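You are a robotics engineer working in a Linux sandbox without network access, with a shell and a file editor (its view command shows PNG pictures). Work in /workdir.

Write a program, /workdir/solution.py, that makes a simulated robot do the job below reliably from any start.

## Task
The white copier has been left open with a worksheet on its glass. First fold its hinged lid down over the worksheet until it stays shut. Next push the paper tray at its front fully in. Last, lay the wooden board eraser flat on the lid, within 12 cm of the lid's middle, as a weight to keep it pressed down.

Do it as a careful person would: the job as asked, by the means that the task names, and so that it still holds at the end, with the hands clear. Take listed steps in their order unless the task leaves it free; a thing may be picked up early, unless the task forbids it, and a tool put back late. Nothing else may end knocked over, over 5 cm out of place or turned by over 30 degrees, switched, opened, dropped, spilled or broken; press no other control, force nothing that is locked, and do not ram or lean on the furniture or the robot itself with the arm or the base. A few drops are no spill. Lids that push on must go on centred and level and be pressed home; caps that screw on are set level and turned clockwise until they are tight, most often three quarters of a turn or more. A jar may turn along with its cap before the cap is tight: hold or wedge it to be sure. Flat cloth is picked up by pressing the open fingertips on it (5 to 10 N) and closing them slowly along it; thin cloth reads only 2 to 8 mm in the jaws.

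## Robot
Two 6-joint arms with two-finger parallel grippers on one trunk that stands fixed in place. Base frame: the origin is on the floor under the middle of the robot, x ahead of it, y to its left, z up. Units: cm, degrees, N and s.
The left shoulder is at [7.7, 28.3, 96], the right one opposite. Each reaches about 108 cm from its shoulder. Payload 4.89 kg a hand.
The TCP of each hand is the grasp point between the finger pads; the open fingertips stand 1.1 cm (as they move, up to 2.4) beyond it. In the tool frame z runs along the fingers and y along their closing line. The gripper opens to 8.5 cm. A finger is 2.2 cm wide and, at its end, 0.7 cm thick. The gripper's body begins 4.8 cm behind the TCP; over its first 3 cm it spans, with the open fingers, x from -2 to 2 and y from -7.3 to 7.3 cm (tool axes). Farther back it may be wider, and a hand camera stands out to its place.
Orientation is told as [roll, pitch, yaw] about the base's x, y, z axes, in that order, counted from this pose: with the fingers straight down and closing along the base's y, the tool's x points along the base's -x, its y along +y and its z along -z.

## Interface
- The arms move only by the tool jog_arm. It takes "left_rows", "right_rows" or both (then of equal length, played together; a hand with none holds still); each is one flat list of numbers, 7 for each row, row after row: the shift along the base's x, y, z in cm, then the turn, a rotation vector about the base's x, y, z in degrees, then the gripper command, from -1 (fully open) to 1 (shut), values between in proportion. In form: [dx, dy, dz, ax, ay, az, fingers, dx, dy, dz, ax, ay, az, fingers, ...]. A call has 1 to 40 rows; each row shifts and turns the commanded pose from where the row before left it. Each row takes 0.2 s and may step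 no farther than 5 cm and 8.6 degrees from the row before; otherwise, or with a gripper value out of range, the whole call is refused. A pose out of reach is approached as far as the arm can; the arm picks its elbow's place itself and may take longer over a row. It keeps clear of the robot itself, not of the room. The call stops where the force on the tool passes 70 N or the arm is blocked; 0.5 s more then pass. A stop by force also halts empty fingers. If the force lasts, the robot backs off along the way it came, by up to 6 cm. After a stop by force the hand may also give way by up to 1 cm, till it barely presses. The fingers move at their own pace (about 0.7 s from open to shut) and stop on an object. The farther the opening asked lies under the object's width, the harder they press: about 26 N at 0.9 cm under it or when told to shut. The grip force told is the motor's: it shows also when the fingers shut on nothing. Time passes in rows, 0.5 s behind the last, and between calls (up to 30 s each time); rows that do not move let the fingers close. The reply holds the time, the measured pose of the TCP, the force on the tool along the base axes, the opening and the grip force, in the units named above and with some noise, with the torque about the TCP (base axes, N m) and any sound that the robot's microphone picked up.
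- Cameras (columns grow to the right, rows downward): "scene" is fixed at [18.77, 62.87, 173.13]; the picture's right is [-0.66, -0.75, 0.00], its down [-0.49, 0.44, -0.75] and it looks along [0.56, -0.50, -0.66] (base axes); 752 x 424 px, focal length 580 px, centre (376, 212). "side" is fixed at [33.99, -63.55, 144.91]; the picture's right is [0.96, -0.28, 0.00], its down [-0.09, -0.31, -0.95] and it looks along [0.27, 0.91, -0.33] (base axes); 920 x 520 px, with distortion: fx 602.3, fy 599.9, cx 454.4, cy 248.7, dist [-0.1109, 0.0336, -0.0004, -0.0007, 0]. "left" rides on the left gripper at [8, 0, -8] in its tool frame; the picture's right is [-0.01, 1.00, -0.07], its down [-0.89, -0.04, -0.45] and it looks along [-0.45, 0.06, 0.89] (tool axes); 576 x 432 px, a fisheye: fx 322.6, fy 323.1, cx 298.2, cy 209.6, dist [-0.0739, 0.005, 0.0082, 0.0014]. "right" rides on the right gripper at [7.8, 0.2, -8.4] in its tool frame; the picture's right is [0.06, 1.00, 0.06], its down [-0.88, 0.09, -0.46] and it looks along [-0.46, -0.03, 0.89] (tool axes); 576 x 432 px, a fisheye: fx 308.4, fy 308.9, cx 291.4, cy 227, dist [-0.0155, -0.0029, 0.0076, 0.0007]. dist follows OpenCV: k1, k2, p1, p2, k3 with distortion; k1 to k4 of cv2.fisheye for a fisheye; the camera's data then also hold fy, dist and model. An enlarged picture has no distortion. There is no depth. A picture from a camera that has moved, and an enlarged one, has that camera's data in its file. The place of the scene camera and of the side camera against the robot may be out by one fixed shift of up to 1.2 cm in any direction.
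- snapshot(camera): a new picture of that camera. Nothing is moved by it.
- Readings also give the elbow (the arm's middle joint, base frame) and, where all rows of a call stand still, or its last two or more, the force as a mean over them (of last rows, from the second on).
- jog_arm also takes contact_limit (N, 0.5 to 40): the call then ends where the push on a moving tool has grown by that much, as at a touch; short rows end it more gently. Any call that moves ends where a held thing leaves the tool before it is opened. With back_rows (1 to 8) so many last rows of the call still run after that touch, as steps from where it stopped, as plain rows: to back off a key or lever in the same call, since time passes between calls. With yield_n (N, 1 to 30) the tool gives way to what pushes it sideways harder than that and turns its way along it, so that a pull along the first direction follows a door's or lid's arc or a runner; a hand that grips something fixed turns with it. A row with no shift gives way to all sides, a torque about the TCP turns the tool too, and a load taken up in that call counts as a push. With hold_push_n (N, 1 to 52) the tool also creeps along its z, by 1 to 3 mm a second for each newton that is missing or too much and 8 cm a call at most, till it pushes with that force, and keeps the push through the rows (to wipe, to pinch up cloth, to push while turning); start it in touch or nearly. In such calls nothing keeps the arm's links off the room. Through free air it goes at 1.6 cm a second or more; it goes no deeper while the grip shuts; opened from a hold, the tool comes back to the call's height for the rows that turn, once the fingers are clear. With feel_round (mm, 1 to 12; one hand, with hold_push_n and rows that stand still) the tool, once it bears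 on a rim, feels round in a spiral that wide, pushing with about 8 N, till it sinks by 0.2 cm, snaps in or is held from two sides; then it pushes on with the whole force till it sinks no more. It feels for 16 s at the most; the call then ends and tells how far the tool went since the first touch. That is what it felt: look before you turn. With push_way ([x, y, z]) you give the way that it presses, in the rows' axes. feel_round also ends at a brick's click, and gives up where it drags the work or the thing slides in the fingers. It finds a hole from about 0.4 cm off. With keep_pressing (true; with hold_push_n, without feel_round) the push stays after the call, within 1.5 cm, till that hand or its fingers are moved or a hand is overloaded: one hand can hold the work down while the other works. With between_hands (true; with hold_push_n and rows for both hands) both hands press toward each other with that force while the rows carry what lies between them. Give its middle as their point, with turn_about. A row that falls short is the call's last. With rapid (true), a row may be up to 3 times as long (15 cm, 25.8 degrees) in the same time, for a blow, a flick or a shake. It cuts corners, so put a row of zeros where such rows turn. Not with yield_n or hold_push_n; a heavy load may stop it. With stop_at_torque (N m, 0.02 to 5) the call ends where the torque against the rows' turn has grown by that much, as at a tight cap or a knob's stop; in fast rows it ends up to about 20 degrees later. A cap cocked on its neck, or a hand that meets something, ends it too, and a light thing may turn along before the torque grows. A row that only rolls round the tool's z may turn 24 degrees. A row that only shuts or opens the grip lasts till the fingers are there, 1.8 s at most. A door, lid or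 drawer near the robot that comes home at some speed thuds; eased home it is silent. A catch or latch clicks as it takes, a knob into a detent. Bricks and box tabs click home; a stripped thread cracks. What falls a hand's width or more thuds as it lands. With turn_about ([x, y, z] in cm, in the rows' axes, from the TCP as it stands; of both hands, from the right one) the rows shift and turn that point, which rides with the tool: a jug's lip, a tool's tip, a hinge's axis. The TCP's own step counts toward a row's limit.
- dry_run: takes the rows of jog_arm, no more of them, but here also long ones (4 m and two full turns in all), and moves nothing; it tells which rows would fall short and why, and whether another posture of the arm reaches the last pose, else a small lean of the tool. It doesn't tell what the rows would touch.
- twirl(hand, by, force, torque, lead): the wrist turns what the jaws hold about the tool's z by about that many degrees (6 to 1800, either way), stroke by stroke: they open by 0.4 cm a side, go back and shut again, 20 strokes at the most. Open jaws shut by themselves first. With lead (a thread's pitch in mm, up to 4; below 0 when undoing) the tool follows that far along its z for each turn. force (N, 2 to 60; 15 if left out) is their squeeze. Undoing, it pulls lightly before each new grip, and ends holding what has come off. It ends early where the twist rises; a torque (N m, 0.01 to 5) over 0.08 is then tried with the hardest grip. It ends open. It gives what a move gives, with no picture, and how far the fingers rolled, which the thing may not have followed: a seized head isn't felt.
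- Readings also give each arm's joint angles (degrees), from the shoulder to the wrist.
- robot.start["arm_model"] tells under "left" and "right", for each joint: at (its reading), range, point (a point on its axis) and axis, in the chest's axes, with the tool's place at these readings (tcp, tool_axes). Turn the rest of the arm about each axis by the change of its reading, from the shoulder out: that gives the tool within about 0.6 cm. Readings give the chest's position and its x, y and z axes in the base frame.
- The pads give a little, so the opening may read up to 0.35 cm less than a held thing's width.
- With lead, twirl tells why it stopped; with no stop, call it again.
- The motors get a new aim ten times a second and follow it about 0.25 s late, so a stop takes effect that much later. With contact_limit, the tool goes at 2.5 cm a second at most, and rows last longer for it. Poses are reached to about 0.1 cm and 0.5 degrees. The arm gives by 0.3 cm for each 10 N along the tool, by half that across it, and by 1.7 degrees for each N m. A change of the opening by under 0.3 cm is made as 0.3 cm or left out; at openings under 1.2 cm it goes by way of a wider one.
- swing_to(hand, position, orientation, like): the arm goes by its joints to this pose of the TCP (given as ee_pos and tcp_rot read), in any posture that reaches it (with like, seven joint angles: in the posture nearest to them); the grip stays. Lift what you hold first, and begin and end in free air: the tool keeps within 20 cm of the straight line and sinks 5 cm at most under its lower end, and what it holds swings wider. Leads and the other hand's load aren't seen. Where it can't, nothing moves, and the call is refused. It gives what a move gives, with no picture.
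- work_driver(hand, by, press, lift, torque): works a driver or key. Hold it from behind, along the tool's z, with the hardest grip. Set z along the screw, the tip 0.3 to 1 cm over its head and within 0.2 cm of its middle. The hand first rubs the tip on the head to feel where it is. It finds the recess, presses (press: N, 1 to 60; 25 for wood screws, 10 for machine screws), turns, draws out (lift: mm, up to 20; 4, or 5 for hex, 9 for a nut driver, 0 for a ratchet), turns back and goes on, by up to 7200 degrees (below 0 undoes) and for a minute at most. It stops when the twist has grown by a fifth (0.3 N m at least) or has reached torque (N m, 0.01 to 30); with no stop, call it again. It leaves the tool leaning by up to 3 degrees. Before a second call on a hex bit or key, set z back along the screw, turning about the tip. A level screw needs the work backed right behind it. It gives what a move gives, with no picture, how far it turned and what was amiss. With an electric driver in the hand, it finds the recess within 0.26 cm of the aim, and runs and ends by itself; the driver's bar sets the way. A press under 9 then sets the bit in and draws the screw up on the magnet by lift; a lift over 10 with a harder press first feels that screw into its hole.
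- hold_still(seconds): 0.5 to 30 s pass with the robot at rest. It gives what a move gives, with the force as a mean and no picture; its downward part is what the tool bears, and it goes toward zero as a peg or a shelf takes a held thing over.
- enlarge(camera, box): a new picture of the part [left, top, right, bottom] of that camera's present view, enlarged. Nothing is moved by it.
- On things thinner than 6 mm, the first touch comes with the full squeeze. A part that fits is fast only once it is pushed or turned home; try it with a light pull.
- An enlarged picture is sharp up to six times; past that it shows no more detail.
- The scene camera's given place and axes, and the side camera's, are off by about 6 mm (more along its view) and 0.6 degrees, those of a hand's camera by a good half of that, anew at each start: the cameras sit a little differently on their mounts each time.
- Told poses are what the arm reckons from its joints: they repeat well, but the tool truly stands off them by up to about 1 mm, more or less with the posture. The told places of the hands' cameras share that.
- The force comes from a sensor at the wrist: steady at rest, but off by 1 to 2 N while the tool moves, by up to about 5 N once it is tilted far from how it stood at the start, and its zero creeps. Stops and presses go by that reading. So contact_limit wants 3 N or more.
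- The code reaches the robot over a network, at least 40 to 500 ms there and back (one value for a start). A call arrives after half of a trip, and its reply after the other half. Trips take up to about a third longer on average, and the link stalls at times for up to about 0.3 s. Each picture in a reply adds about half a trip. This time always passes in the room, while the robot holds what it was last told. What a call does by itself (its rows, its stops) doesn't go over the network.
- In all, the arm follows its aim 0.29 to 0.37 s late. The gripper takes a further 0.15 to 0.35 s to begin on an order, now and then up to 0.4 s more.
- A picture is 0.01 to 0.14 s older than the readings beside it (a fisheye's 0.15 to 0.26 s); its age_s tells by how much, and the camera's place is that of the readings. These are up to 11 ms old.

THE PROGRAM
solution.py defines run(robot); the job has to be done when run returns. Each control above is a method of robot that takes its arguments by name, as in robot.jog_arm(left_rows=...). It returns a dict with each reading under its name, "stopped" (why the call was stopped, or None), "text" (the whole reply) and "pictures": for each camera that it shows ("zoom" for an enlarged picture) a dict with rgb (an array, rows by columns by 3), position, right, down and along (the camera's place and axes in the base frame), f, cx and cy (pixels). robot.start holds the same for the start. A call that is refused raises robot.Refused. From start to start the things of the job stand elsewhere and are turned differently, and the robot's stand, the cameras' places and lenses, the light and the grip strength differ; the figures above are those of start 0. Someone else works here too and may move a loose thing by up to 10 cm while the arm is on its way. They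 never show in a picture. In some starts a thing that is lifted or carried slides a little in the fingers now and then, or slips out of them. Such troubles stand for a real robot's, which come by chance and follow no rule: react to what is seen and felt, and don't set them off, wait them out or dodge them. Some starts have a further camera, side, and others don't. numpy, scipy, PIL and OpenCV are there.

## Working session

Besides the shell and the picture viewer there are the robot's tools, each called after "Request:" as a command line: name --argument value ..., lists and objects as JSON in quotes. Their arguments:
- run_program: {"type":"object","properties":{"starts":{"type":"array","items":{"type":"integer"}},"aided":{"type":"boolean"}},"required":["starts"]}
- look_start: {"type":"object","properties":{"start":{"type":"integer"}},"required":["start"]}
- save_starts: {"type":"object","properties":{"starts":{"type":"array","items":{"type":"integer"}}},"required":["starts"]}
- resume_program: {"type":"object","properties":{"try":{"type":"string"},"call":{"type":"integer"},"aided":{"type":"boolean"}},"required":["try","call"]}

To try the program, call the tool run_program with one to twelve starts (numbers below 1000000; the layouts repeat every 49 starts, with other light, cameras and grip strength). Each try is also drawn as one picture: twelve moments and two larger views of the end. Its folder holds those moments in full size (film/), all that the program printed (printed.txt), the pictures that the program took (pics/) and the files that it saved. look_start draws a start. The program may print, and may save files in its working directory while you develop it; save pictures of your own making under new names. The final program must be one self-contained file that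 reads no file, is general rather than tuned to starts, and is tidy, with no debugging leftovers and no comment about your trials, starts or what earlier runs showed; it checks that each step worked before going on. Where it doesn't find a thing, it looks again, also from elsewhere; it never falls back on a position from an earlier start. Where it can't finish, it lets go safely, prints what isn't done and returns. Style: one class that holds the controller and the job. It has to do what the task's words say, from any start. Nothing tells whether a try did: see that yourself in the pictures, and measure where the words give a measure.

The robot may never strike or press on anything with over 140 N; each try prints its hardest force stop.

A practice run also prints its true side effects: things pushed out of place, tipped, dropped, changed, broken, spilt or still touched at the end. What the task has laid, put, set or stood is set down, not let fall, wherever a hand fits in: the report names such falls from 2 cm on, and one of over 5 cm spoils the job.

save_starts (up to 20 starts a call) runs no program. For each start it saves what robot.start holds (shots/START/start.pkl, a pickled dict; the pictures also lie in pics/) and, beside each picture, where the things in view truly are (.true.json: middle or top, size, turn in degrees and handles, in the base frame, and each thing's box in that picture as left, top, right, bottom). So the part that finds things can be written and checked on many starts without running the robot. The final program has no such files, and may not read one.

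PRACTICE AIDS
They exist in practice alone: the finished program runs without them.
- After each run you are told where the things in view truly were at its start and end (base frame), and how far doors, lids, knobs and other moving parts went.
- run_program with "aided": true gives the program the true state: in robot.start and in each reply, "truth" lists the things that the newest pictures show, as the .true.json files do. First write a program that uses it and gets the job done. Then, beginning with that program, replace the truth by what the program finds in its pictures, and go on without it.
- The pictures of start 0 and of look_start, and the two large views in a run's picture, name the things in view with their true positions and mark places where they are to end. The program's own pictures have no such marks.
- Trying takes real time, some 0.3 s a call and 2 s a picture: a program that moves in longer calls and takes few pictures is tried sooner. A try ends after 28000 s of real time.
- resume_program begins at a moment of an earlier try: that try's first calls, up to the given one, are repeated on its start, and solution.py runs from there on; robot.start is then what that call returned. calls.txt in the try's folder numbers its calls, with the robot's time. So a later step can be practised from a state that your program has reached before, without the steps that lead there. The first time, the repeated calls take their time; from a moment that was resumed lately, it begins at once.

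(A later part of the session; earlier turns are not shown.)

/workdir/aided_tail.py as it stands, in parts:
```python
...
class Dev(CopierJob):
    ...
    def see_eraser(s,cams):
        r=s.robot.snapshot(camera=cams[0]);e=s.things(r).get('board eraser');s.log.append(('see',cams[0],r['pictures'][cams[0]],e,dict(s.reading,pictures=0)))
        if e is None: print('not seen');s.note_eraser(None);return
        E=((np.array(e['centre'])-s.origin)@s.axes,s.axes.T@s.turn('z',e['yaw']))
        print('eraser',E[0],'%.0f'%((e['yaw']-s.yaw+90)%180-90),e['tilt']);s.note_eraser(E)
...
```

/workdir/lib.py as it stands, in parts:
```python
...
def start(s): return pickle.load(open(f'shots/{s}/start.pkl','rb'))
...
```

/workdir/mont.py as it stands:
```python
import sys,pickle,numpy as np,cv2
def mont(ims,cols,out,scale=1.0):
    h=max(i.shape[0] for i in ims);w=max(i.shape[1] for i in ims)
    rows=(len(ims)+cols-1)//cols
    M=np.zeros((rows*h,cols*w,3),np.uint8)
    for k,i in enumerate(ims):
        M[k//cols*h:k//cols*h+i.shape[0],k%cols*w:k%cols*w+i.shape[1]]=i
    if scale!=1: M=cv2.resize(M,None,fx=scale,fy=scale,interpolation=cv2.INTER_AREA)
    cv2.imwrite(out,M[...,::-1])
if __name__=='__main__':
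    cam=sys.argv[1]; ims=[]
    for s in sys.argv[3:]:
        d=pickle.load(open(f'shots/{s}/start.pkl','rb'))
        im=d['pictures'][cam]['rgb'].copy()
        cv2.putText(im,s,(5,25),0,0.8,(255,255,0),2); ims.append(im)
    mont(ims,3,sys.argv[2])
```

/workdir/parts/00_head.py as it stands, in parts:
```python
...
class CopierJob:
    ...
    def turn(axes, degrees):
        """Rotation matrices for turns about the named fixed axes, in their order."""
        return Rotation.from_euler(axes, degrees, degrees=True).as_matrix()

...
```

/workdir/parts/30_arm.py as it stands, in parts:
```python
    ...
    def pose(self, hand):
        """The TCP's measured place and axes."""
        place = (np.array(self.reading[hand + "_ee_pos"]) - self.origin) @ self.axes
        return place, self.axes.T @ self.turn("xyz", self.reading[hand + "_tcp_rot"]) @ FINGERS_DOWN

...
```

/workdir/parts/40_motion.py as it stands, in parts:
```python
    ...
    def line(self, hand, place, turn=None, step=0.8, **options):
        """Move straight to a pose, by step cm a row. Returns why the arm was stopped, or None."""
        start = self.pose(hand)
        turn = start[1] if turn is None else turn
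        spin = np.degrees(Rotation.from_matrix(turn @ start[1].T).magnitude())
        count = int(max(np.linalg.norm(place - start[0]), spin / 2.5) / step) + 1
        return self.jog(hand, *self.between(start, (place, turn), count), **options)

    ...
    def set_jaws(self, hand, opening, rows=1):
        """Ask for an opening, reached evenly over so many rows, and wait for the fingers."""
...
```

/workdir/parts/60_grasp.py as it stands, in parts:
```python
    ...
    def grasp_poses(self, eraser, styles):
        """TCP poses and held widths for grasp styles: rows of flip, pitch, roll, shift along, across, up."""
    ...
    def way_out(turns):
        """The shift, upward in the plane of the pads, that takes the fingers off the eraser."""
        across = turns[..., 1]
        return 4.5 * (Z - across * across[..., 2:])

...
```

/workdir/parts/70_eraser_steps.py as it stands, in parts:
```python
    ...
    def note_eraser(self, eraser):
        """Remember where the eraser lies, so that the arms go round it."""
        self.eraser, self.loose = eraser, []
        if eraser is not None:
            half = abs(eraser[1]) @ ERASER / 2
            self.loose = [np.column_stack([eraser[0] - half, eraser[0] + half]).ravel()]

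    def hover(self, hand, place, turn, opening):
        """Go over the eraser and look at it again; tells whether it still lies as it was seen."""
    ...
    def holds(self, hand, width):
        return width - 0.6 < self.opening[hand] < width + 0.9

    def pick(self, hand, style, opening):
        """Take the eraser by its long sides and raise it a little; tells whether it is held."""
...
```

```bash
cd /workdir && cat parts/50_copier_steps.py parts/60_grasp.py
```

```text
    # ---------------------------------------------------------------- the lid and the tray

    def lid_stroke(self, start_angle):
        """The hand and the poses that lead the lid's free edge down along its arc."""
        angles = np.radians(np.linspace(start_angle, 3, int(start_angle / 2) + 2))
        arc = (LID_LENGTH - 2.3) * np.stack([-np.cos(angles), 0 * angles, np.sin(angles)], 1)
        strokes = [(arc + (LID_MIDDLE[1] + aside) * Y, self.turn("yz", (slope - 90, yaw)) @ FINGERS_DOWN,
                    abs(slope - 55) / 30 + abs(yaw) / 25 + abs(aside) / 15)
                   for slope, yaw, aside in self.grid(range(25, 76, 10), range(-45, 46, 15), (-8, 0, 8))]
        angle, self.lid_angle = self.lid_angle, 0.0
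        try:
            return self.best_stroke(strokes, -Z, 0.6)
        finally:
            self.lid_angle = angle

    def shut_lid(self):
        """Fold the lid down with the closed fingertips and press it home."""
        hand, places, turns = self.lid_stroke(min(self.lid_angle + 11, 86))
        self.begin_stroke(hand, places, turns)
        stopped = self.jog(hand, places[1:], turns[1:])
        short = np.inf if stopped else self.press_home(hand, -Z, -LID_MIDDLE[2])
        self.shift(hand, 3 * Z if stopped else 7 * Z - X)
        if abs(short) > 0.8:
            raise RuntimeError("the lid did not come to rest at its shut height")
        self.lid_angle = 0.0
        self.felt_height = self.origin[2] + short
        self.fit_copier()

    def tray_stroke(self):
        """The hand and the poses that push the tray in by its handle."""
        left = np.linspace(1, 0, 6)
        strokes = []
        for spin, slope, steeper, yaw in self.grid(range(-150, 181, 30), (15, 25, 35), (0, 15, 30), range(-60, 61, 15)):
            tips = TRAY_HANDLE - np.outer(left, (self.tray_out + 4, 0, steeper / 60))
            turns = self.turn("zyz", [(spin, slope + steeper * share - 90, yaw) for share in left]) @ FINGERS_DOWN
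            strokes.append((tips, turns, steeper / 50 + abs(yaw) / 50 + abs(np.sin(np.radians(spin))) / 2))
        out, self.tray_out = self.tray_out, -3.0
        try:
            return self.best_stroke(strokes, X, 0.3)
        finally:
            self.tray_out = out

    def push_tray(self):
        """Push the tray in by its handle till it stands against its stop."""
        hand, places, turns = self.tray_stroke()
        self.begin_stroke(hand, places, turns)
        self.line(hand, places[-1] - 0.8 * X, turns[-1], step=0.45, contact_limit=35)
        short = self.press_home(hand, X, TRAY_HANDLE[0])
        self.shift(hand, -5 * X)
        if abs(short) > 0.7:
            raise RuntimeError("the tray did not stop at its shut place")
        self.tray_out = 0.0

    # ---------------------------------------------------------------- choosing a grasp

    def footprint(self, eraser):
        """The eraser's foot point, its heading as a turn about z, its width and its height."""
        middle, axes = eraser
        width, height = ERASER[1:] if abs(axes[2, 2]) > 0.7 else ERASER[:0:-1]
        heading = self.turn("z", np.degrees(np.arctan2(axes[1, 0], axes[0, 0])))
        return middle - height / 2 * Z, heading, width, height

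    def grasp_poses(self, eraser, styles):
        """TCP poses and held widths for grasp styles: rows of flip, pitch, roll, shift along, across, up."""
        foot, heading, width, height = self.footprint(eraser)
        turns = heading @ self.turn("zyx", styles[:, :3]) @ FINGERS_DOWN
        roll = np.radians(styles[:, 2])
        spans = width * np.cos(roll) + (height - 0.8) * abs(np.sin(roll))
        tips = styles[:, 3:].copy()
        tips[:, 2] += 0.65 - 0.8 * abs(roll) + HALF_FINGER * abs(turns[:, 2, 0]) + (spans / 2 + 0.7) * abs(np.sin(roll))
        tips[:, 1] += (height / 2 + 0.4 - tips[:, 2]) * np.tan(roll)
        return foot + tips @ heading.T - self.finger_reach(spans)[:, None] * turns[..., 2], turns, spans

    def rate_grasps(self, eraser, styles):
        """The best of these grasps with either hand: its merit, free space, hand, style and opening."""
        places, turns, spans = self.grasp_poses(eraser, styles)
        openings = np.minimum(np.round(2 * (spans + 1.7 + 2 * abs(styles[:, 4]))) / 2, WIDE_OPEN)
        flaw = (((styles[:, 1:] / (80, 24, 5.5, 2.2, 1.3)) ** 2).sum(1) + (styles[:, 2] / 26) ** 6
                + abs(styles[:, 2]) * (styles[:, 5] / 10 + abs(styles[:, 4]) / 60))
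        options = []
        for hand, opening in itertools.product(HANDS, np.unique(openings)):
            rows = np.flatnonzero(openings == opening)
            room = self.room_at(hand, places[rows], turns[rows], opening)
            above = places[rows] + self.way_out(turns[rows])
            room = np.minimum(room, self.room_at(hand, above, turns[rows], opening))
            room[~self.inverse(hand, above + 8.5 * Z, turns[rows])[1]] -= 1.0
            merit = 2 * np.minimum(room, 0.5) + np.clip(room, 0.5, 1.2) + 0.3 * np.clip(room - 1.2, 0, 1) - 1
            merit -= 0.6 * flaw[rows]
            best = merit.argmax()
            options.append((merit[best], room[best], hand, styles[rows[best]], opening))
        return max(options, key=lambda option: option[0])

    def best_grasp(self, eraser):
        styles = self.grid((0, 180), range(-56, 57, 8), range(-24, 25, 3), (-3.6, -1.8, 0, 1.8, 3.6), (-1, 0, 1), (0, 0.5))
        rough = self.rate_grasps(eraser, styles)[3]
        return self.rate_grasps(eraser, rough + self.grid([0], range(-6, 7, 2), np.arange(-2, 2.1, 0.5),
                                                          (-0.5, 0, 0.5), [0], [0]))

    @staticmethod
    def way_out(turns):
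        """The shift, upward in the plane of the pads, that takes the fingers off the eraser."""
        across = turns[..., 1]
        return 4.5 * (Z - across * across[..., 2:])

    # ---------------------------------------------------------------- choosing a nudge
    # Places and headings on the shelf are complex numbers here: x + iy.

    @staticmethod
    def flat(vector):
        return vector[0] + 1j * vector[1]

    @staticmethod
    def slide(middle, heading, width, tips, steps, friction):
        """Yields the eraser's middles and headings, step by step, as fingertips push it along."""
        corner = np.array([ERASER[0], width]) / 2 - EDGE_RADIUS
        while True:
            tips = tips + steps
            local = (tips - middle) / heading
            core = np.clip(local.real, -corner[0], corner[0]) + 1j * np.clip(local.imag, -corner[1], corner[1])
            normal = np.exp(1j * np.angle(core - local))
            lever, motion = 1j * core / normal / DRAG_RADIUS, steps / heading / normal
            force = motion - lever * (lever.conj() * motion).real / (1 + abs(lever) ** 2)
            force = 1 + 1j * np.clip(force.imag / np.maximum(force.real, 1e-6), -friction, friction)
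            spin = (lever.conj() * force).real
            amount = np.maximum(EDGE_RADIUS + TIP_RADIUS - abs(core - local), 0) / np.maximum(1 + spin * lever.real, 0.3)
            middle = middle + amount * force * normal * heading
            heading = heading * np.exp(1j * amount * spin / DRAG_RADIUS)
            yield middle, heading

    def survey_strip(self):
        """Places and headings on the shelf, with the merit of the best grasp of the eraser there."""
        styles = self.grid((0, 180), np.arange(-48, 49, 12), np.arange(-15, 16, 3), (-3, 0, 3), [0], [0])
        spots = self.grid(np.arange(-23, -7, 3), (-28.4, -29.6, -30.8), range(0, 180, 15))
        merit = [self.rate_grasps((np.array([x, y, SHELF_Z + ERASER[2] / 2]), self.turn("z", yaw)), styles)[0]
                 for x, y, yaw in spots]
        merit = np.clip(merit, -1.5, 1.2).reshape(-1, 12)
        merit = 0.6 * merit + 0.2 * (np.roll(merit, 1, 1) + np.roll(merit, -1, 1))
        return self.flat(spots.T), np.exp(1j * np.radians(spots[:, 2])), merit.ravel()

    def nudge_poses(self, eraser, spots, styles, up=0.0):
        """TCP poses with the shut fingertips at spots beside the eraser; a style is spin, pitch, wrist's y."""
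        foot, _, _, height = self.footprint(eraser)
        x, y, z, spin, pitch, wrist = np.broadcast_arrays(spots.real, spots.imag, foot[2] + height - 0.7 + up, *styles.T)
        reach = self.finger_reach(0.0) - 0.7
        lean = np.degrees(np.arcsin(np.clip((y - wrist) / (TOOL_LENGTH + reach), -1, 1)))
        turns = self.turn("zxy", np.column_stack([spin, lean, pitch])) @ FINGERS_DOWN
        return np.column_stack([x, y, z]) - reach * turns[..., 2], turns

    def nudge_gains(self, eraser):
        """Straight pushes from all round the eraser, as start, end and what each gains for a grasp."""
        width = self.footprint(eraser)[2]
        middle, heading = self.flat(eraser[0]), self.flat(eraser[1][:, 0])
        goals, goal_headings, merits = self.strip = self.strip or self.survey_strip()

        def worth(middles, headings):
            way = abs(middles[:, None] - goals) + ERASER[0] / 2 * abs((headings[:, None] / goal_headings).imag)
            inmost = middles.imag + (ERASER[0] * abs(headings.imag) + width * abs(headings.real)) / 2
            risks = inmost - STRIP[3] + 0.3, STRIP[2] + 2.3 - middles.imag, STRIP[0] + 3.3 - middles.real
            return (merits - 0.15 * way).max(1) - np.maximum(risks, 0).sum(0)

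        sides = [(sign * (along + 0.5j * width), sign * 1j) for along in np.arange(-5, 5.1, 1.25) for sign in (-1, 1)]
        sides += [(sign * (ERASER[0] / 2 + 1j * across), sign) for across in (-2, -1, 0, 1, 2) for sign in (-1, 1)]
        starts, ways = np.transpose([(middle + heading * (point + (TIP_RADIUS + 0.8) * normal),
                                      -heading * normal * np.exp(1j * np.radians(slant)))
                                     for point, normal in sides for slant in range(-54, 55, 9)])
        trials = [self.slide(middle, heading, width, starts + 1j * ways * miss, 0.2 * ways, friction)
                  for miss, friction in ((-0.4, 0.15), (0.4, 0.15), (0, 0.5))]
        now, pushes = worth(np.array([middle]), np.array([heading])), []
        for step, *outcomes in zip(range(1, 46), *trials):
            if step % 5 == 0 and step >= 10:
                gains = np.mean([worth(*outcome) for outcome in outcomes], 0) - now - step / 1000
                pushes += zip(starts, starts + 0.2 * step * ways, gains)
        return sorted(pushes, key=lambda push: -push[2])

    def best_nudge(self, eraser):
        """The best push that a hand has room for: hand, style, start and end. None if there is none."""
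        styles = self.grid(range(-150, 181, 30), range(-60, 31, 10), (-32, -30, *np.arange(-28.5, -20, 0.6), -18))
        at_start, best = {}, (0.0, None)
        for (start, end, gain), hand in itertools.product(self.nudge_gains(eraser), HANDS):
            if gain < best[0]:
                break
            if (start, hand) not in at_start:
                room = self.room_at(hand, *self.nudge_poses(eraser, start, styles), 0.0)
                at_start[start, hand] = styles[room > LEAST_ROOM], room[room > LEAST_ROOM]
            fitting, room = at_start[start, hand]
            if not len(room):
                continue
            for spot, up in ((start, NUDGE_HOVER), ((start + end) / 2, 0), (end, 0), (end, NUDGE_HOVER)):
                room = np.minimum(room, self.room_at(hand, *self.nudge_poses(eraser, spot, fitting, up), 0.0))
            merit = gain * (room > LEAST_ROOM) * (0.8 + np.minimum(room, 1.2) - (fitting[:, 1] / 90) ** 2) / 2
            if merit.max() > best[0]:
                best = merit.max(), (hand, fitting[merit.argmax()], start, end)
        return best[1]
```

```bash
cd /workdir && cat parts/70_eraser_steps.py aided_tail.py dev.py lib.py
```

```text
    # ---------------------------------------------------------------- moving the eraser

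    @staticmethod
    def apart(one, two):
        """How far the eraser's ends lie apart between two of its poses."""
        return (np.linalg.norm(one[0] - two[0])
                + ERASER[0] / 2 * np.linalg.norm(np.cross(one[1][:, 0], two[1][:, 0])))

    def note_eraser(self, eraser):
        """Remember where the eraser lies, so that the arms go round it."""
        self.eraser, self.loose = eraser, []
        if eraser is not None:
            half = abs(eraser[1]) @ ERASER / 2
            self.loose = [np.column_stack([eraser[0] - half, eraser[0] + half]).ravel()]

    def hover(self, hand, place, turn, opening):
        """Go over the eraser and look at it again; tells whether it still lies as it was seen."""
        expected = self.eraser
        joints = self.inverse(hand, place, turn)[0]
        self.make_way(hand, np.vstack([joints, *self.gate(hand, joints[0])]))
        if self.gaps(hand, self.joints(hand), opening).min() < 1.0:
            self.leave_strip(hand)
        self.set_jaws(hand, opening)
        self.go_joints(hand, joints[0])
        self.see_eraser([hand])
        return self.eraser is not None and self.apart(self.eraser, expected) < 0.7

    def leave_strip(self, hand):
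        way = self.gate(hand, self.joints(hand))
        if way:
            self.go_joints(hand, way[-1])

    def nudge(self, hand, style, start, end):
        """Push the eraser along the shelf with the shut fingertips."""
        planned = self.eraser
        places, turns = self.nudge_poses(planned, np.linspace(start, end, int(abs(end - start) / 0.35) + 1), style)
        if not self.hover(hand, places[0] + NUDGE_HOVER * Z, turns[0], 0.0):
            return
        if not self.line(hand, places[0], turns[0], step=0.4, contact_limit=5):
            self.jog(hand, places[1:], turns[1:], contact_limit=8)
            self.shift(hand, places[0] - places[1])
        self.line(hand, np.array([*self.pose(hand)[0][:2], places[0, 2] + NUDGE_HOVER]))
        self.see_eraser([hand])

    def holds(self, hand, width):
        return width - 0.6 < self.opening[hand] < width + 0.9

    def pick(self, hand, style, opening):
        """Take the eraser by its long sides and raise it a little; tells whether it is held."""
        (place,), (turn,) = self.grasp_poses(self.eraser, style[None])
        if not self.hover(hand, place + self.way_out(turn), turn, opening):
            return False
        (place,), (turn,) = self.grasp_poses(self.eraser, style[None])
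        (middle, axes), width = self.eraser, self.footprint(self.eraser)[2]
        above = place + self.way_out(turn)
        self.line(hand, above, turn)
        self.line(hand, place, turn, step=0.4, contact_limit=7)
        if np.linalg.norm(self.pose(hand)[0] - place) < 0.7:
            self.set_jaws(hand, width - 1.0, rows=6)
            self.set_jaws(hand, 0.0)
            if self.holds(hand, width):
                self.line(hand, above, turn, step=0.5)
            if self.holds(hand, width):
                in_hand = turn.T @ axes
                side = in_hand[:, abs(in_hand[1]).argmax()]
                squared = Rotation.align_vectors([np.sign(side[1]) * Y], [side])[0].as_matrix()
                self.held[hand] = ((middle - place) @ turn * (1, 0, 1), squared @ in_hand)
                self.note_eraser(None)
                return True
            self.set_jaws(hand, opening)
        self.line(hand, above, turn)
        self.see_eraser([hand])
        return False

    def lay_pose(self, hand):
        """The TCP's pose that has the held eraser level on the lid, near the lid's middle."""
        middle, axes = self.held[hand]
        turn = self.pose(hand)[1]
        across = axes[:, abs(axes[1]).argmax()]
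        up = turn @ np.cross(axes[:, 0], across)
        level = Rotation.align_vectors([Z], [up * np.sign(up[2])])[0].as_matrix() @ turn
        height = self.footprint((middle, level @ axes))[3]
        choices = self.grid((0, -2, -4, -6), (-6, -3, 0, 3, 6), range(-90, 91, 10))
        turns = self.turn("z", choices[:, 2:]) @ level
        places = LID_MIDDLE + choices * (1, 1, 0) + height / 2 * Z - turns @ middle
        room = np.minimum(self.room_at(hand, places + 3.5 * Z, turns) - 3.5, self.room_at(hand, places, turns))
        bend = self.inverse(hand, places + 3.5 * Z, turns)[0][:, 2]
        merit = (3 * np.minimum(room, 0) - np.hypot(*choices[:, :2].T) / 8 - abs(choices[:, 2]) / 90
                 + np.minimum(bend, 30) / 30 - np.linalg.norm(places - self.pose(hand)[0], axis=1) / 20)
        if room[merit.argmax()] < -1.5:
            raise RuntimeError("the lid's middle is out of reach")
        return places[merit.argmax()], turns[merit.argmax()]

    def carry(self, hand):
        """Take the held eraser, low over the lid, to above where it is to lie."""
        (place, turn), (end, end_turn) = self.pose(hand), self.lay_pose(hand)
        end = end + 3.5 * Z
        corner = np.array([*place[:2], max(end[2], place[2])]), turn
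        places, turns = map(np.concatenate, zip(self.between((place, turn), corner, 2),
                                                self.between(corner, (end, end_turn), 5)))
        joints, possible = self.inverse(hand, places, turns)
        return self.follow(hand, self.plan(hand, joints[-1], joints[:-1][possible[:-1]], berth=3.0), contact_limit=12)

    def lay(self, hand):
        """Carry the eraser over the lid, set it down till it bears there, and let go."""
        width = self.opening[hand]
        for _ in range(3):
            if not self.carry(hand) or not self.holds(hand, width):
                break
        if self.holds(hand, width):
            self.see_held(hand)
            place, turn = self.lay_pose(hand)
            self.line(hand, place + 2.5 * Z, turn, contact_limit=8)
            self.line(hand, place - 1.2 * Z, turn, step=0.15, contact_limit=7)
        self.set_jaws(hand, min(width + 2.4, WIDE_OPEN), rows=6)
        del self.held[hand]
        self.shift(hand, self.way_out(self.pose(hand)[1]))
        self.see_eraser([hand])

    def eraser_is_laid(self):
        middle, axes = self.eraser
        return (abs(axes[2, 2]) > 0.95 and abs(middle[2] - ERASER[2] / 2) < 0.7
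                and np.linalg.norm((middle - LID_MIDDLE)[:2]) < 10.0)

    def lay_eraser(self):
        nudges = 0
        for _ in range(10):
            if self.eraser is None:
                self.find_eraser()
            if self.eraser_is_laid():
                return
            merit, room, *grasp = self.best_grasp(self.eraser)
            nudge = self.best_nudge(self.eraser) if (merit < 0.5 or room < 0.8) and nudges < 5 else None
            if nudge:
                nudges += 1
                self.nudge(*nudge)
            elif room < 0.1:
                raise RuntimeError("no hand fits in beside the eraser")
            elif self.pick(*grasp):
                self.lay(grasp[0])


import pickle,time,traceback
np.set_printoptions(precision=2,suppress=True,linewidth=200)
class Spy:
    def __init__(s,r): s.r=r;s.start=r.start;s.Refused=r.Refused;s.job=None
    def __getattr__(s,n):
        def f(**k):
            out=getattr(s.r,n)(**k);j=s.job
            if n=='jog_arm':
                h=[a for a in k if a.endswith('rows')][0][:-5];old=j.reading;j.reading=out
                extra=[l[:70] for l in out['text'].split('\n') if not l.startswith(('left','right','chest','t:'))]
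                print('  %.1f'%out['t'],h[0],len(k[h+'_rows'])//7,j.pose(h)[0],'F',j.force(h).round(1),'op',out[h+'_opening'],'gap %.2f'%j.gaps(h,j.joints(h)).min(),*extra);j.reading=old
            if n=='dry_run' and 'short' in out['text']: print('  DRY',out['text'][:300])
            return out
        return f
class Dev(CopierJob):
    def things(s,r):
        t=r['truth'];return {x['name']:x for x in (t['things'] if isinstance(t,dict) else t)}
    def fit_copier(s): print('felt',s.felt_height-s.origin[2])
    def see_eraser(s,cams):
        r=s.robot.snapshot(camera=cams[0]);e=s.things(r).get('board eraser');s.log.append(('see',cams[0],r['pictures'][cams[0]],e,dict(s.reading,pictures=0)))
        if e is None: print('not seen');s.note_eraser(None);return
        E=((np.array(e['centre'])-s.origin)@s.axes,s.axes.T@s.turn('z',e['yaw']))
        print('eraser',E[0],'%.0f'%((e['yaw']-s.yaw+90)%180-90),e['tilt']);s.note_eraser(E)
    def see_held(s,h):
        r=s.robot.snapshot(camera=h);e=s.things(r).get('board eraser');s.log.append(('held',h,r['pictures'][h],e,dict(s.reading,pictures=0)))
        p,R=s.pose(h);print('held',s.held[h][0],((np.array(e['centre'])-s.origin)@s.axes-p)@R,e['tilt'])
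    def find_eraser(s):
        for c in ('right','scene','side'):
            s.see_eraser([c])
            if s.eraser is not None: return
    def nudge(s,*a):
        print('NUDGE',a[0],a[1],np.round(a[2:],2));e=s.eraser;N=int(abs(a[3]-a[2])/.1);g=s.slide(s.flat(e[0]),s.flat(e[1][:,0]),4.6,np.array([a[2]]),np.array([(a[3]-a[2])/N]),.7)
        for _ in range(N): m,h=next(g)
        super().nudge(*a);print('expected',m.round(2),'%.0f'%((np.degrees(np.angle(h[0]))+90)%180-90));s.pushes.append((e,a,s.eraser))
    def pick(s,*a): print('PICK',*a);return super().pick(*a)
    def plan(s,h,*a,**k):
        t=time.process_time();p=super().plan(h,*a,**k);print('  plan',len(p),'%.1fs'%(time.process_time()-t),'room %.2f'%s.gaps(h,s.resample(p,.7)).min());return p
def run(robot):
    spy=Spy(robot);j=Dev(spy);spy.job=j;T=j.things(robot.start);j.log=[];j.pushes=[];j.eraser=None
    j.origin=np.array(T['copier lid']['pivot']);d=j.origin-T['copier paper tray']['handles'][0]
    j.yaw=np.degrees(np.arctan2(d[1],d[0]));j.axes=j.turn('z',j.yaw)
    j.lid_angle=T['copier lid']['now'];j.tray_out=T['copier paper tray']['now']
    try:
        j.shut_lid();print('TRAY');j.push_tray();j.lay_eraser()
    except Exception: print(traceback.format_exc()[-600:])
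    pickle.dump(j.pushes,open('pushes.pkl','wb'));print(' '*3000)
    pickle.dump((j.origin,j.axes,j.log),open('log.pkl','wb'))
from lib import *
import glob,time
def source(): return ''.join(open(f).read() for f in sorted(glob.glob('/workdir/parts/*.py')))
exec(source(),globals())
class Fake:
    class Refused(Exception): pass
    def __init__(s,st): s.start=st
def job(s):
    j=CopierJob(Fake(start(s)));o,y=frame(s);j.origin=o;j.axes=Rz(y)
    e=truth(s)['board eraser']
    return j,((np.array(e['centre'])-o)@j.axes,Rz(np.radians(e['yaw'])-y))
names=['up']*5+['elb']+['fore']*8+['bump','cap']+['w1']*3+['w2']*2+['w3a','w3b','w3c','w3d']+[n for n in ['tip','pad','pad2','spr','palm','base']+['cpl']*5 for _ in range(4)]+['cam','brk']+['blk']*4
def worst(g,n=4):
    b={}
    for k,v in zip(names,g): b[k]=min(v,b.get(k,99))
    return ' '.join('%s %.2f'%kv for kv in sorted(b.items(),key=lambda kv:kv[1])[:n])
import json,glob,pickle,os,sys
import numpy as np,cv2
from mont import mont
def truth(s):
    T={}
    for f in glob.glob(f'shots/{s}/pics/*.true.json'):
        for t in json.load(open(f))['things']: T[t['name']]=t
    return T
def start(s): return pickle.load(open(f'shots/{s}/start.pkl','rb'))
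def Rz(a): c,s=np.cos(a),np.sin(a); return np.array([[c,-s,0],[s,c,0],[0,0,1.]])
def frame_of(T):
    l=T['copier lid'];tr=T['copier paper tray']
    o=np.array(l['pivot']); d=o-np.array(tr['handles'][0])
    return o,np.arctan2(d[1],d[0])
def frame(s): return frame_of(truth(s))
def project(c,P):
    P=np.asarray(P,float)-c['position']
    x=P@c['right'];y=P@c['down'];z=P@c['along']
    m=c.get('model');fy=c.get('fy',c['f'])
    if m=='fisheye':
        r=np.hypot(x,y)+1e-12;t=np.arctan2(r,z);k=c['dist']
        td=t*(1+k[0]*t**2+k[1]*t**4+k[2]*t**6+k[3]*t**8)
        a=x/r*td;b=y/r*td
    else:
        a=x/z;b=y/z
        if m=='radial':
            k1,k2,p1,p2,k3=c['dist'];r2=a*a+b*b;g=1+k1*r2+k2*r2**2+k3*r2**3
            a,b=a*g+2*p1*a*b+p2*(r2+2*a*a),b*g+p1*(r2+2*b*b)+2*p2*a*b
    return np.stack([c['f']*a+c['cx'],fy*b+c['cy']],-1)
def ortho(c,o,yaw,org,du,dv,w,h):
    R=Rz(yaw);U,V=np.meshgrid(np.arange(w),np.arange(h))
    P=np.array(org)+U[...,None]*np.array(du)+V[...,None]*np.array(dv)
    p=project(c,P@R.T+o).astype(np.float32)-0.5
    return cv2.remap(c['rgb'],p[...,0],p[...,1],cv2.INTER_CUBIC)
def ray(c,uv):
    uv=np.asarray(uv,float)
    a=(uv[...,0]-c['cx'])/c['f'];b=(uv[...,1]-c['cy'])/c.get('fy',c['f']);m=c.get('model')
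    if m=='fisheye':
        td=np.hypot(a,b)+1e-12;t=td.copy();k=c['dist']
        for _ in range(20): t=td/(1+k[0]*t**2+k[1]*t**4+k[2]*t**6+k[3]*t**8)
        d=np.stack([a/td*np.sin(t),b/td*np.sin(t),np.cos(t)],-1)
    else:
        if m=='radial':
            k1,k2,p1,p2,k3=c['dist'];x,y=a,b
            for _ in range(20):
                r2=x*x+y*y;g=1+k1*r2+k2*r2**2+k3*r2**3
                x,y=(a-2*p1*x*y-p2*(r2+2*x*x))/g,(b-p1*(r2+2*y*y)-2*p2*x*y)/g
            a,b=x,y
        d=np.stack([a,b,np.ones_like(a)],-1);d/=np.linalg.norm(d,axis=-1,keepdims=True)
    return d@np.array([c['right'],c['down'],c['along']])
def local(c,o,C):
    c=dict(c);c['position']=(c['position']-o)@C
    for k in('right','down','along'): c[k]=c[k]@C
    return c
def tri(obs):
    A=np.zeros((3,3));b=np.zeros(3)
    for c,uv in obs:
        d=ray(c,np.array(uv)+.5);M=np.eye(3)-np.outer(d,d);A+=M;b+=M@c['position']
    return np.linalg.solve(A,b)
def hit(c,uv,ax,v):
    d=ray(c,np.array(uv)+.5);return c['position']+d*(v-c['position'][ax])/d[ax]
np.set_printoptions(precision=2,suppress=True,linewidth=200)
```

View /workdir/start0/pics/000_scene.png

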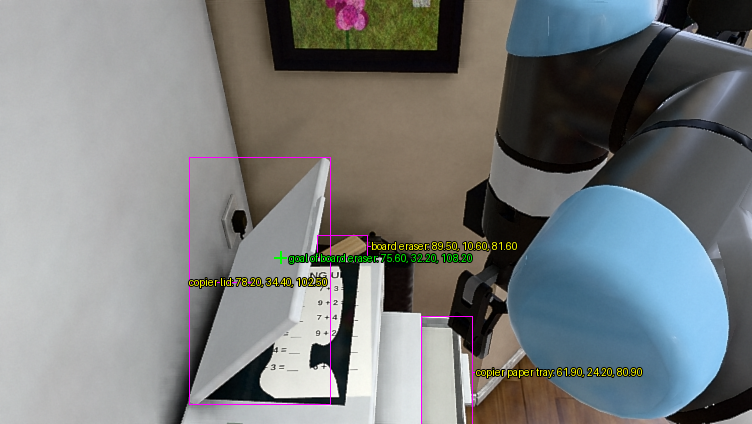

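```bash
cd /workdir && cat mont.py && cat runs/009_start22/printed.txt | head -60 && ls runs && python -c "
from lib import *
ims=[]
for s in (0,9,22):
    p=start(s)['pictures']
    for n in ('scene','side','left','right'):
        im=p[n]['rgb']; ims.append(cv2.resize(im,(480,int(480*im.shape[0]/im.shape[1]))))
mont(ims,4,'v/a.png',1)
"
```

```text
import sys,pickle,numpy as np,cv2
def mont(ims,cols,out,scale=1.0):
    h=max(i.shape[0] for i in ims);w=max(i.shape[1] for i in ims)
    rows=(len(ims)+cols-1)//cols
    M=np.zeros((rows*h,cols*w,3),np.uint8)
    for k,i in enumerate(ims):
        M[k//cols*h:k//cols*h+i.shape[0],k%cols*w:k%cols*w+i.shape[1]]=i
    if scale!=1: M=cv2.resize(M,None,fx=scale,fy=scale,interpolation=cv2.INTER_AREA)
    cv2.imwrite(out,M[...,::-1])
if __name__=='__main__':
    cam=sys.argv[1]; ims=[]
    for s in sys.argv[3:]:
        d=pickle.load(open(f'shots/{s}/start.pkl','rb'))
        im=d['pictures'][cam]['rgb'].copy()
        cv2.putText(im,s,(5,25),0,0.8,(255,255,0),2); ims.append(im)
    mont(ims,3,sys.argv[2])
  2.4 r 4 [-54.05 -13.47  45.52] F [0.3 0.2 0. ] op 0.0 gap 6.60
  plan 24 0.2s room 4.49
  7.1 r 18 [-14.19  -3.98  25.12] F [-0.9 -0.1 -1.2] op 0.0 gap 4.61
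  13.8 r 30 [-26.77  -3.99   4.03] F [-0.4  0.7  0.1] op 0.0 gap 1.41
  17.4 r 17 [-26.8   -3.99   2.65] F [-0.2  0.9  0.8] op 0.0 gap 0.07 stopped in row 15 (right hand): the force on the tool changed by as mu
  19.9 r 11 [-26.8   -4.     2.65] F [-0.1  1.   1. ] op 0.0 gap 0.03 stopped in row 10 (right hand): the force on the tool changed by as mu
  22.5 r 9 [-27.76  -4.     9.63] F [-0.5  0.6 -1.8] op 0.0 gap 6.34
felt 0.03879960387870085
TRAY
  plan 14 0.1s room 7.01
  25.7 r 8 [-39.02  -3.01  16.56] F [ 0.5  0.5 -0.5] op 0.0 gap 8.22
  28.3 l 4 [-46.28  23.73  38.54] F [-0.1  0.3  0. ] op 0.0 gap 8.22
  plan 26 0.1s room 0.73
  35.1 l 29 [-50.31  -0.13  -9.23] F [1.7 0.7 1.4] op 0.0 gap 0.79
  41.3 l 27 [-39.37  -0.11 -10.12] F [ 0.2 -0.2  3.7] op 0.0 gap -1.45
  45.0 l 15 [-37.92  -0.13 -10.07] F [1.  0.3 3.4] op 0.0 gap -1.47 stopped in row 15 (left hand): the force on the tool changed by as muc
  47.2 l 8 [-37.84  -0.15 -10.06] F [1.6 0.1 3.6] op 0.0 gap -1.50 stopped in row 8 (left hand): the force on the tool changed by as much
  49.4 l 7 [-42.8   -0.16 -10.05] F [3.7 1.1 3.9] op 0.0 gap -1.55
eraser [-13.1  -27.64 -10.5 ] -8 0
NUDGE right [ 90.    0.  -27.9] [-11.03-23.58j -12.18-27.41j]
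  plan 34 0.2s room 0.89
  60.2 l 32 [-65.23  28.03  16.56] F [-0.1 -0.2 -0.3] op 0.0 gap 8.22
nd, joints[0])
    ~~~~~~~~~~~~~~^^^^^^^^^^^^^^^^^
  File "solution.py", line 333, in go_joints
    stopped = self.follow(hand, self.plan(hand, goal))
                                ~~~~~~~~~^^^^^^^^^^^^
  File "solution.py", line 789, in plan
    t=time.process_time();p=super().plan(h,*a,**k);print('  plan',len(p),'%.1fs'%(time.process_time()-t),'room %.2f'%s.gaps(h,s.resample(p,.7)).min());return p
                            ~~~~~~~~~~~~^^^^^^^^^^
  File "solution.py", line 296, in plan
    raise RuntimeError(f"the {hand} arm has no clear way")
RuntimeError: the right arm has no clear way

                                                                                                                                                                                                                                                                                                                                                                                                                                                                                                                                                                                                                                                                                                                                                                                                                                                                                                                                                                                                                                                                                                                                                                                                                                                                                                                                                                                                                                                                                                                                                                                                                                                                                                                                                                        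                                                                                                                                                                                                                                                                                                                                                                                                                                                                                                                                                                                                                                                                                                                                                                                                                                                                                                                                                                                                                                                                                                                                                                                                                                                                                                                                                
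003_start1
004_start1
004_start5
005_start1
006_start1
006_start30
007_start22
007_start5
008_start11
008_start3
009_start21
009_start22
009_start30
009_start9
010_start9
011_start33
012_start9
013_start9
014_start9
```

View /workdir/v/a.png

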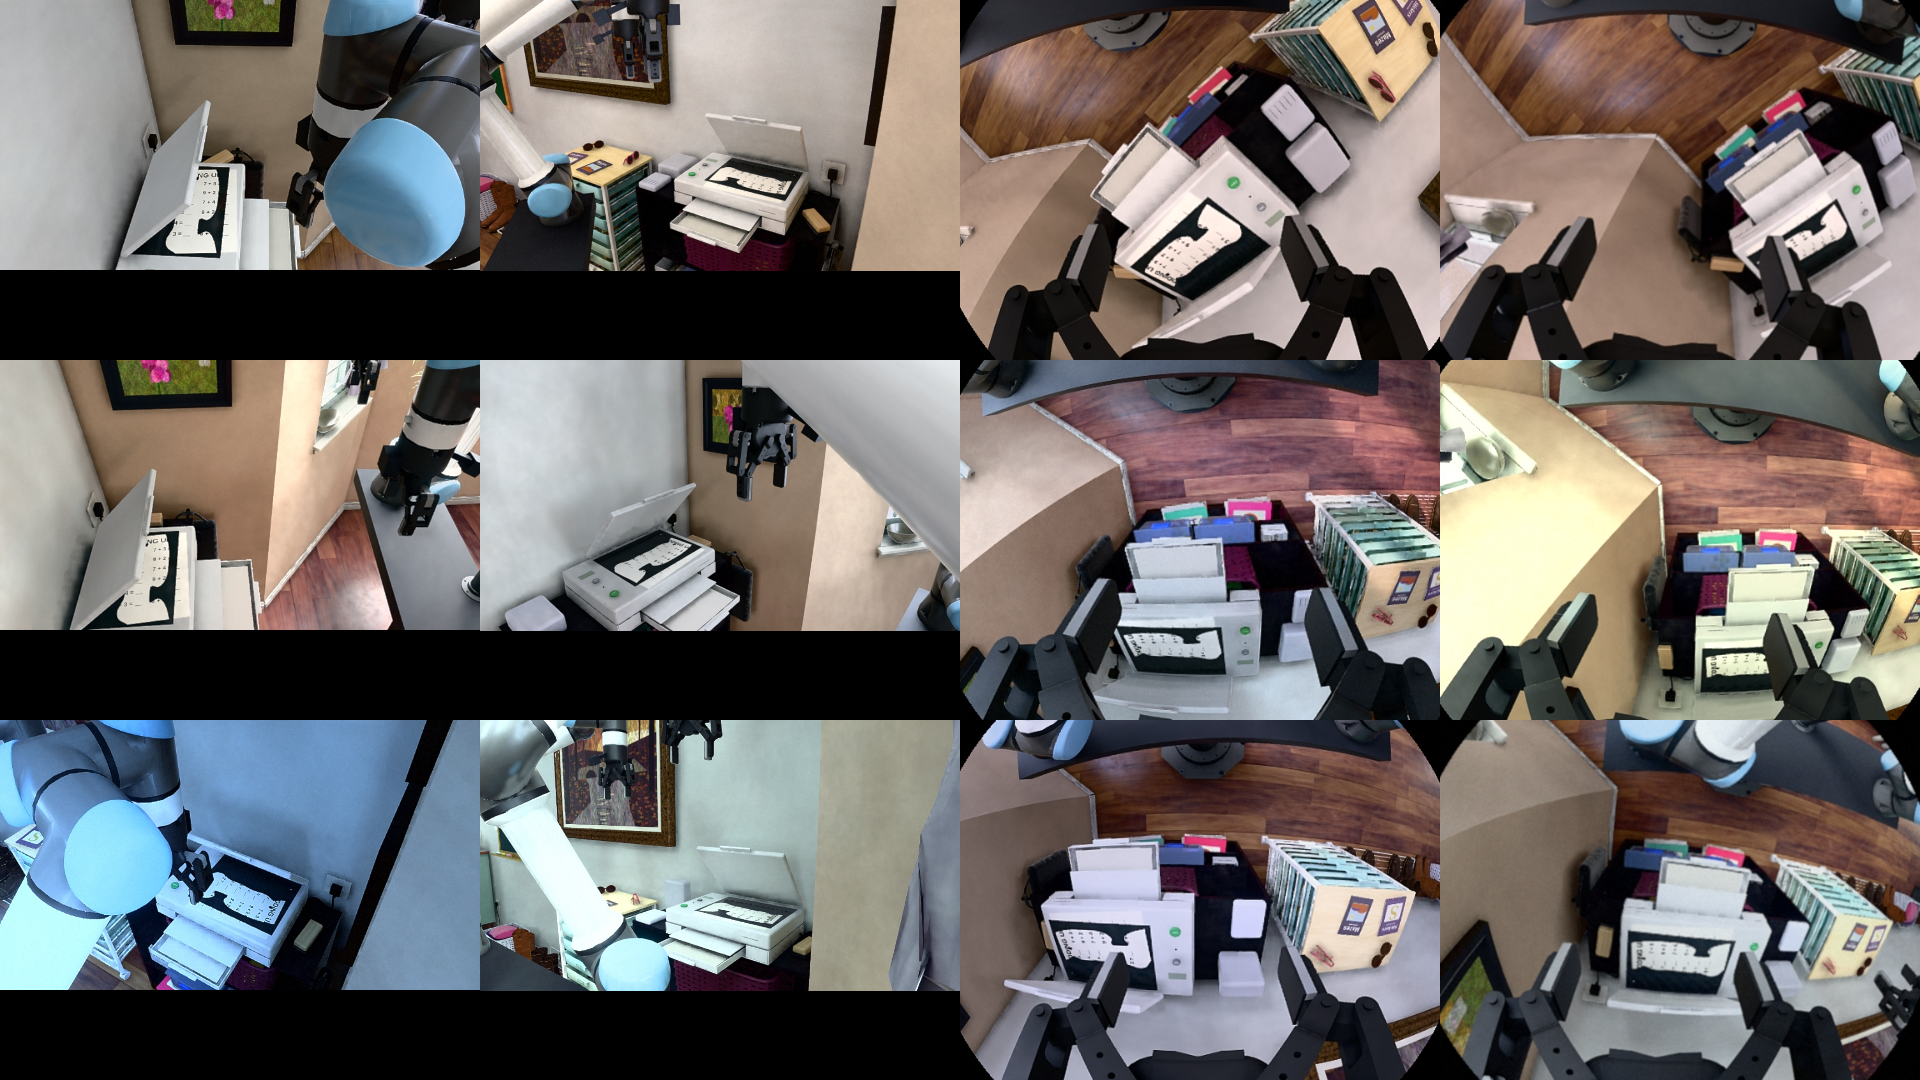

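```bash
cd /workdir && cat g8.py && python - <<'E'
import re
p='parts/70_eraser_steps.py';s=open(p).read()
old=s[s.index("    def pick(self"):s.index("    def lay_pose")]
new='''    def pick(self, hand, style, opening):
        """Take the eraser by its long sides and raise it a little; tells whether it is held."""
        (place,), (turn,), _ = self.grasp_poses(self.eraser, style[None])
        if not self.hover(hand, place + self.way_out(turn), turn, opening):
            return False
        (place,), (turn,), (span,) = self.grasp_poses(self.eraser, style[None])
        above = place + self.way_out(turn)
        self.line(hand, above, turn)
        self.line(hand, place, turn, step=0.4, contact_limit=7)
        if np.linalg.norm(self.pose(hand)[0] - place) < 0.7:
            self.set_jaws(hand, span - 1.0, rows=6)
            self.set_jaws(hand, 0.0)
            if self.holds(hand, span):
                self.line(hand, above, turn, step=0.5)
            if self.holds(hand, span):
                self.held[hand] = ((self.eraser[0] - place) @ turn * (1, 0, 1), turn.T @ self.eraser[1])
                self.note_eraser(None)
                return True
            self.set_jaws(hand, opening)
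        self.line(hand, above, turn)
        self.see_eraser([hand])
        return False

'''
open(p,'w').write(s.replace(old,new))
E
cat runs/009_start21/printed.txt | head -70 | cut -c1-200
```

```text
from dev import *
from multiprocessing import Pool
def yaw(e): return (np.degrees(np.arctan2(e[1][1,0],e[1][0,0]))+90)%180-90
def one(a):
    s,k=a;j,e=job(s);r=np.random.default_rng(100*s+k);t=time.process_time()
    while k:
        e=(np.array([r.uniform(-22,-10),r.uniform(-31.5,-26),-10.5]),Rz(r.uniform(0,np.pi)))
        if e[0][1]+5.5*abs(e[1][1,0])+2.3*abs(e[1][0,0])<-22.8: break
    out='%d/%d'%(s,k)
    for n in range(7):
        g=j.best_grasp(e);out+=' (%.1f %.1f %.0f) m%.2f r%.2f'%(*e[0][:2],yaw(e),g[0],g[1])
        if g[0]>0.55-0.08*n and g[1]>0.8-0.05*n: break
        p=j.best_nudge(e)
        if p is None: out+=' NONE';break
        h,st,a,b=p;out+=' |%s %s %.0fcm|'%(h[0],st.round(0).astype(int).tolist(),abs(b-a))
        N=int(abs(b-a)/.1);g_=j.slide(j.flat(e[0])+r.normal(0,.2)+1j*r.normal(0,.2),j.flat(e[1][:,0]),4.6,np.array([a]),np.array([(b-a)/N]),r.uniform(.4,1))
        for _ in range(N): m,hd=next(g_)
        e=(np.array([m[0].real,m[0].imag,-10.5]),Rz(np.angle(hd[0])))
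    else: out+=' MANY'
    return out+' %.0fs'%(time.process_time()-t) if n or 'NONE' in out else ''
if __name__=='__main__':
  with Pool(2) as p:
    for o in p.imap(one,[(s,int(k)) for k in sys.argv[1:] for s in range(36)]):
        if o: print(o,flush=True)
  2.3 r 4 [-61.36   2.66  38.54] F [-0.2 -0.4  0.1] op 0.0 gap 8.21
  plan 26 0.2s room 4.49
  7.0 r 18 [-14.23  -4.06  25.05] F [ 0.4 -1.5  0.3] op 0.0 gap 4.48
  13.8 r 30 [-26.76  -3.93   4.51] F [ 0.4 -1.5  8.2] op 0.0 gap 1.95
  18.2 r 20 [-26.73  -3.98   2.62] F [ 0.6 -1.4  1.4] op 0.0 gap -0.01 stopped in row 19 (right hand): the force on the tool changed by as mu
  21.0 r 10 [-26.77  -3.98   2.61] F [ 0.7 -1.7  1.2] op 0.0 gap 0.03 stopped in row 10 (right hand): the force on the tool changed by as mu
  23.6 r 9 [-27.74  -3.94   9.56] F [ 0.1 -1.2  0.1] op 0.0 gap 6.29
felt -0.001242380543644117
TRAY
  plan 29 0.4s room 4.00
  29.8 r 20 [-51.89   0.04  -9.68] F [ 0.1 -1.2  0.2] op 0.0 gap 4.07
  36.4 r 29 [-39.23   0.1  -10.58] F [-2.4 -2.6 -0.4] op 0.0 gap -1.52
  39.9 r 14 [-37.98   0.1  -10.57] F [-0.4 -2.4 -0.4] op 0.0 gap -1.52 stopped in row 14 (right hand): the force on the tool changed by as mu
  42.1 r 9 [-37.9    0.11 -10.53] F [ 0.8 -2.5  0.1] op 0.0 gap -1.44 stopped in row 8 (right hand): the force on the tool changed by as muc
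  44.3 r 7 [-42.88   0.11 -10.52] F [ 0.7 -2.3 -0.1] op 0.0 gap -1.43
eraser [ -9.07 -29.23 -10.5 ] -89 0
NUDGE right [-120.   -40.   -28.5] [ -4.82-26.16j -13.82-26.3j ]
  plan 52 0.5s room 0.71
  54.4 r 31 [-14.02 -19.56  10.17] F [ 0.2 -2.2  0.7] op 0.0 gap 7.76
  61.5 r 31 [ -5.86 -26.34  -4.23] F [ 0.3 -1.4 -0.3] op 0.0 gap 0.67
eraser [ -9.07 -29.23 -10.5 ] -89 0
  64.5 r 10 [ -5.97 -26.26  -8.24] F [-0.1 -0.7  1.5] op 0.0 gap 0.54
  70.3 r 25 [-14.99 -26.34  -8.17] F [ 0.  -1.6 -0.3] op 0.0 gap 0.75
  71.3 r 1 [-14.67 -26.31  -8.19] F [-0.1 -1.4 -0.3] op 0.0 gap 0.83
  73.3 r 6 [-14.64 -26.34  -4.23] F [ 0.2 -1.5 -0.8] op 0.0 gap 1.22
eraser [-15.04 -31.33 -10.5 ] -47 0
expected [-15.18-30.j] -47
PICK right [180.  -16.    8.   -1.9   0.    0. ] 6.3
  plan 11 0.1s room 1.22
  78.4 r 18 [-17.68 -17.96  10.04] F [ 0.4 -1.5 -0.4] op 0.0 gap 6.99
  80.8 r 4 [-17.65 -17.99  10.09] F [ 0.4 -1.2  0.2] op 6.28 gap 6.92
  plan 27 0.1s room 2.29
  87.3 r 27 [-17.74 -16.66  11.32] F [-0.2 -1.2  0.5] op 6.28 gap 7.91
  93.5 r 26 [-17.1  -30.25  -4.39] F [-0.4 -1.1  0.2] op 6.28 gap 2.28
eraser [-15.04 -31.33 -10.5 ] -47 0
  94.7 r 1 [-17.15 -30.12  -4.24] F [-0.4 -1.   0.3] op 6.28 gap 2.37
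  97.9 r 12 [-16.7  -29.83  -8.83] F [-0.2 -1.2  0.5] op 6.28 gap 1.98
  101.1 r 9 [-16.68 -29.83  -8.81] F [-0.4 -1.2  0.8] op 4.88 gap 1.99
  102.7 r 4 [-16.68 -29.83  -8.81] F [-0.2 -0.7  0.8] op 4.88 gap 2.07
  105.5 r 10 [-17.14 -30.17  -4.37] F [-0.6 -0.8 -1.1] op 4.88 gap 2.41
  plan 17 0.1s room 1.79
  120.4 r 29 [-15.95  -2.39   6.91] F [-0.5 -1.3 -0.3] op 4.88 gap 3.50
held [1.66 0.   2.3 ] [1.68 0.08 2.15] 8
  121.9 r 2 [-15.85  -2.36   6.04] F [-0.7 -1.1 -0.4] op 4.88 gap 2.67
  126.6 r 26 [-15.84  -2.38   3.67] F [-0.4 -1.2  1.7] op 4.88 gap 0.28 stopped in row 20 (right hand): the force on the tool changed by as mu
  129.4 r 9 [-15.86  -2.38   3.64] F [-0.8 -0.7  0.1] op 7.32 gap 0.21
  131.6 r 6 [-15.84  -2.41   8.14] F [-0.6 -0.8  0.4] op 7.32 gap 6.40
eraser [-14.1   -3.87   1.7 ] -47 0
                                                                                                                                                                                                        
```

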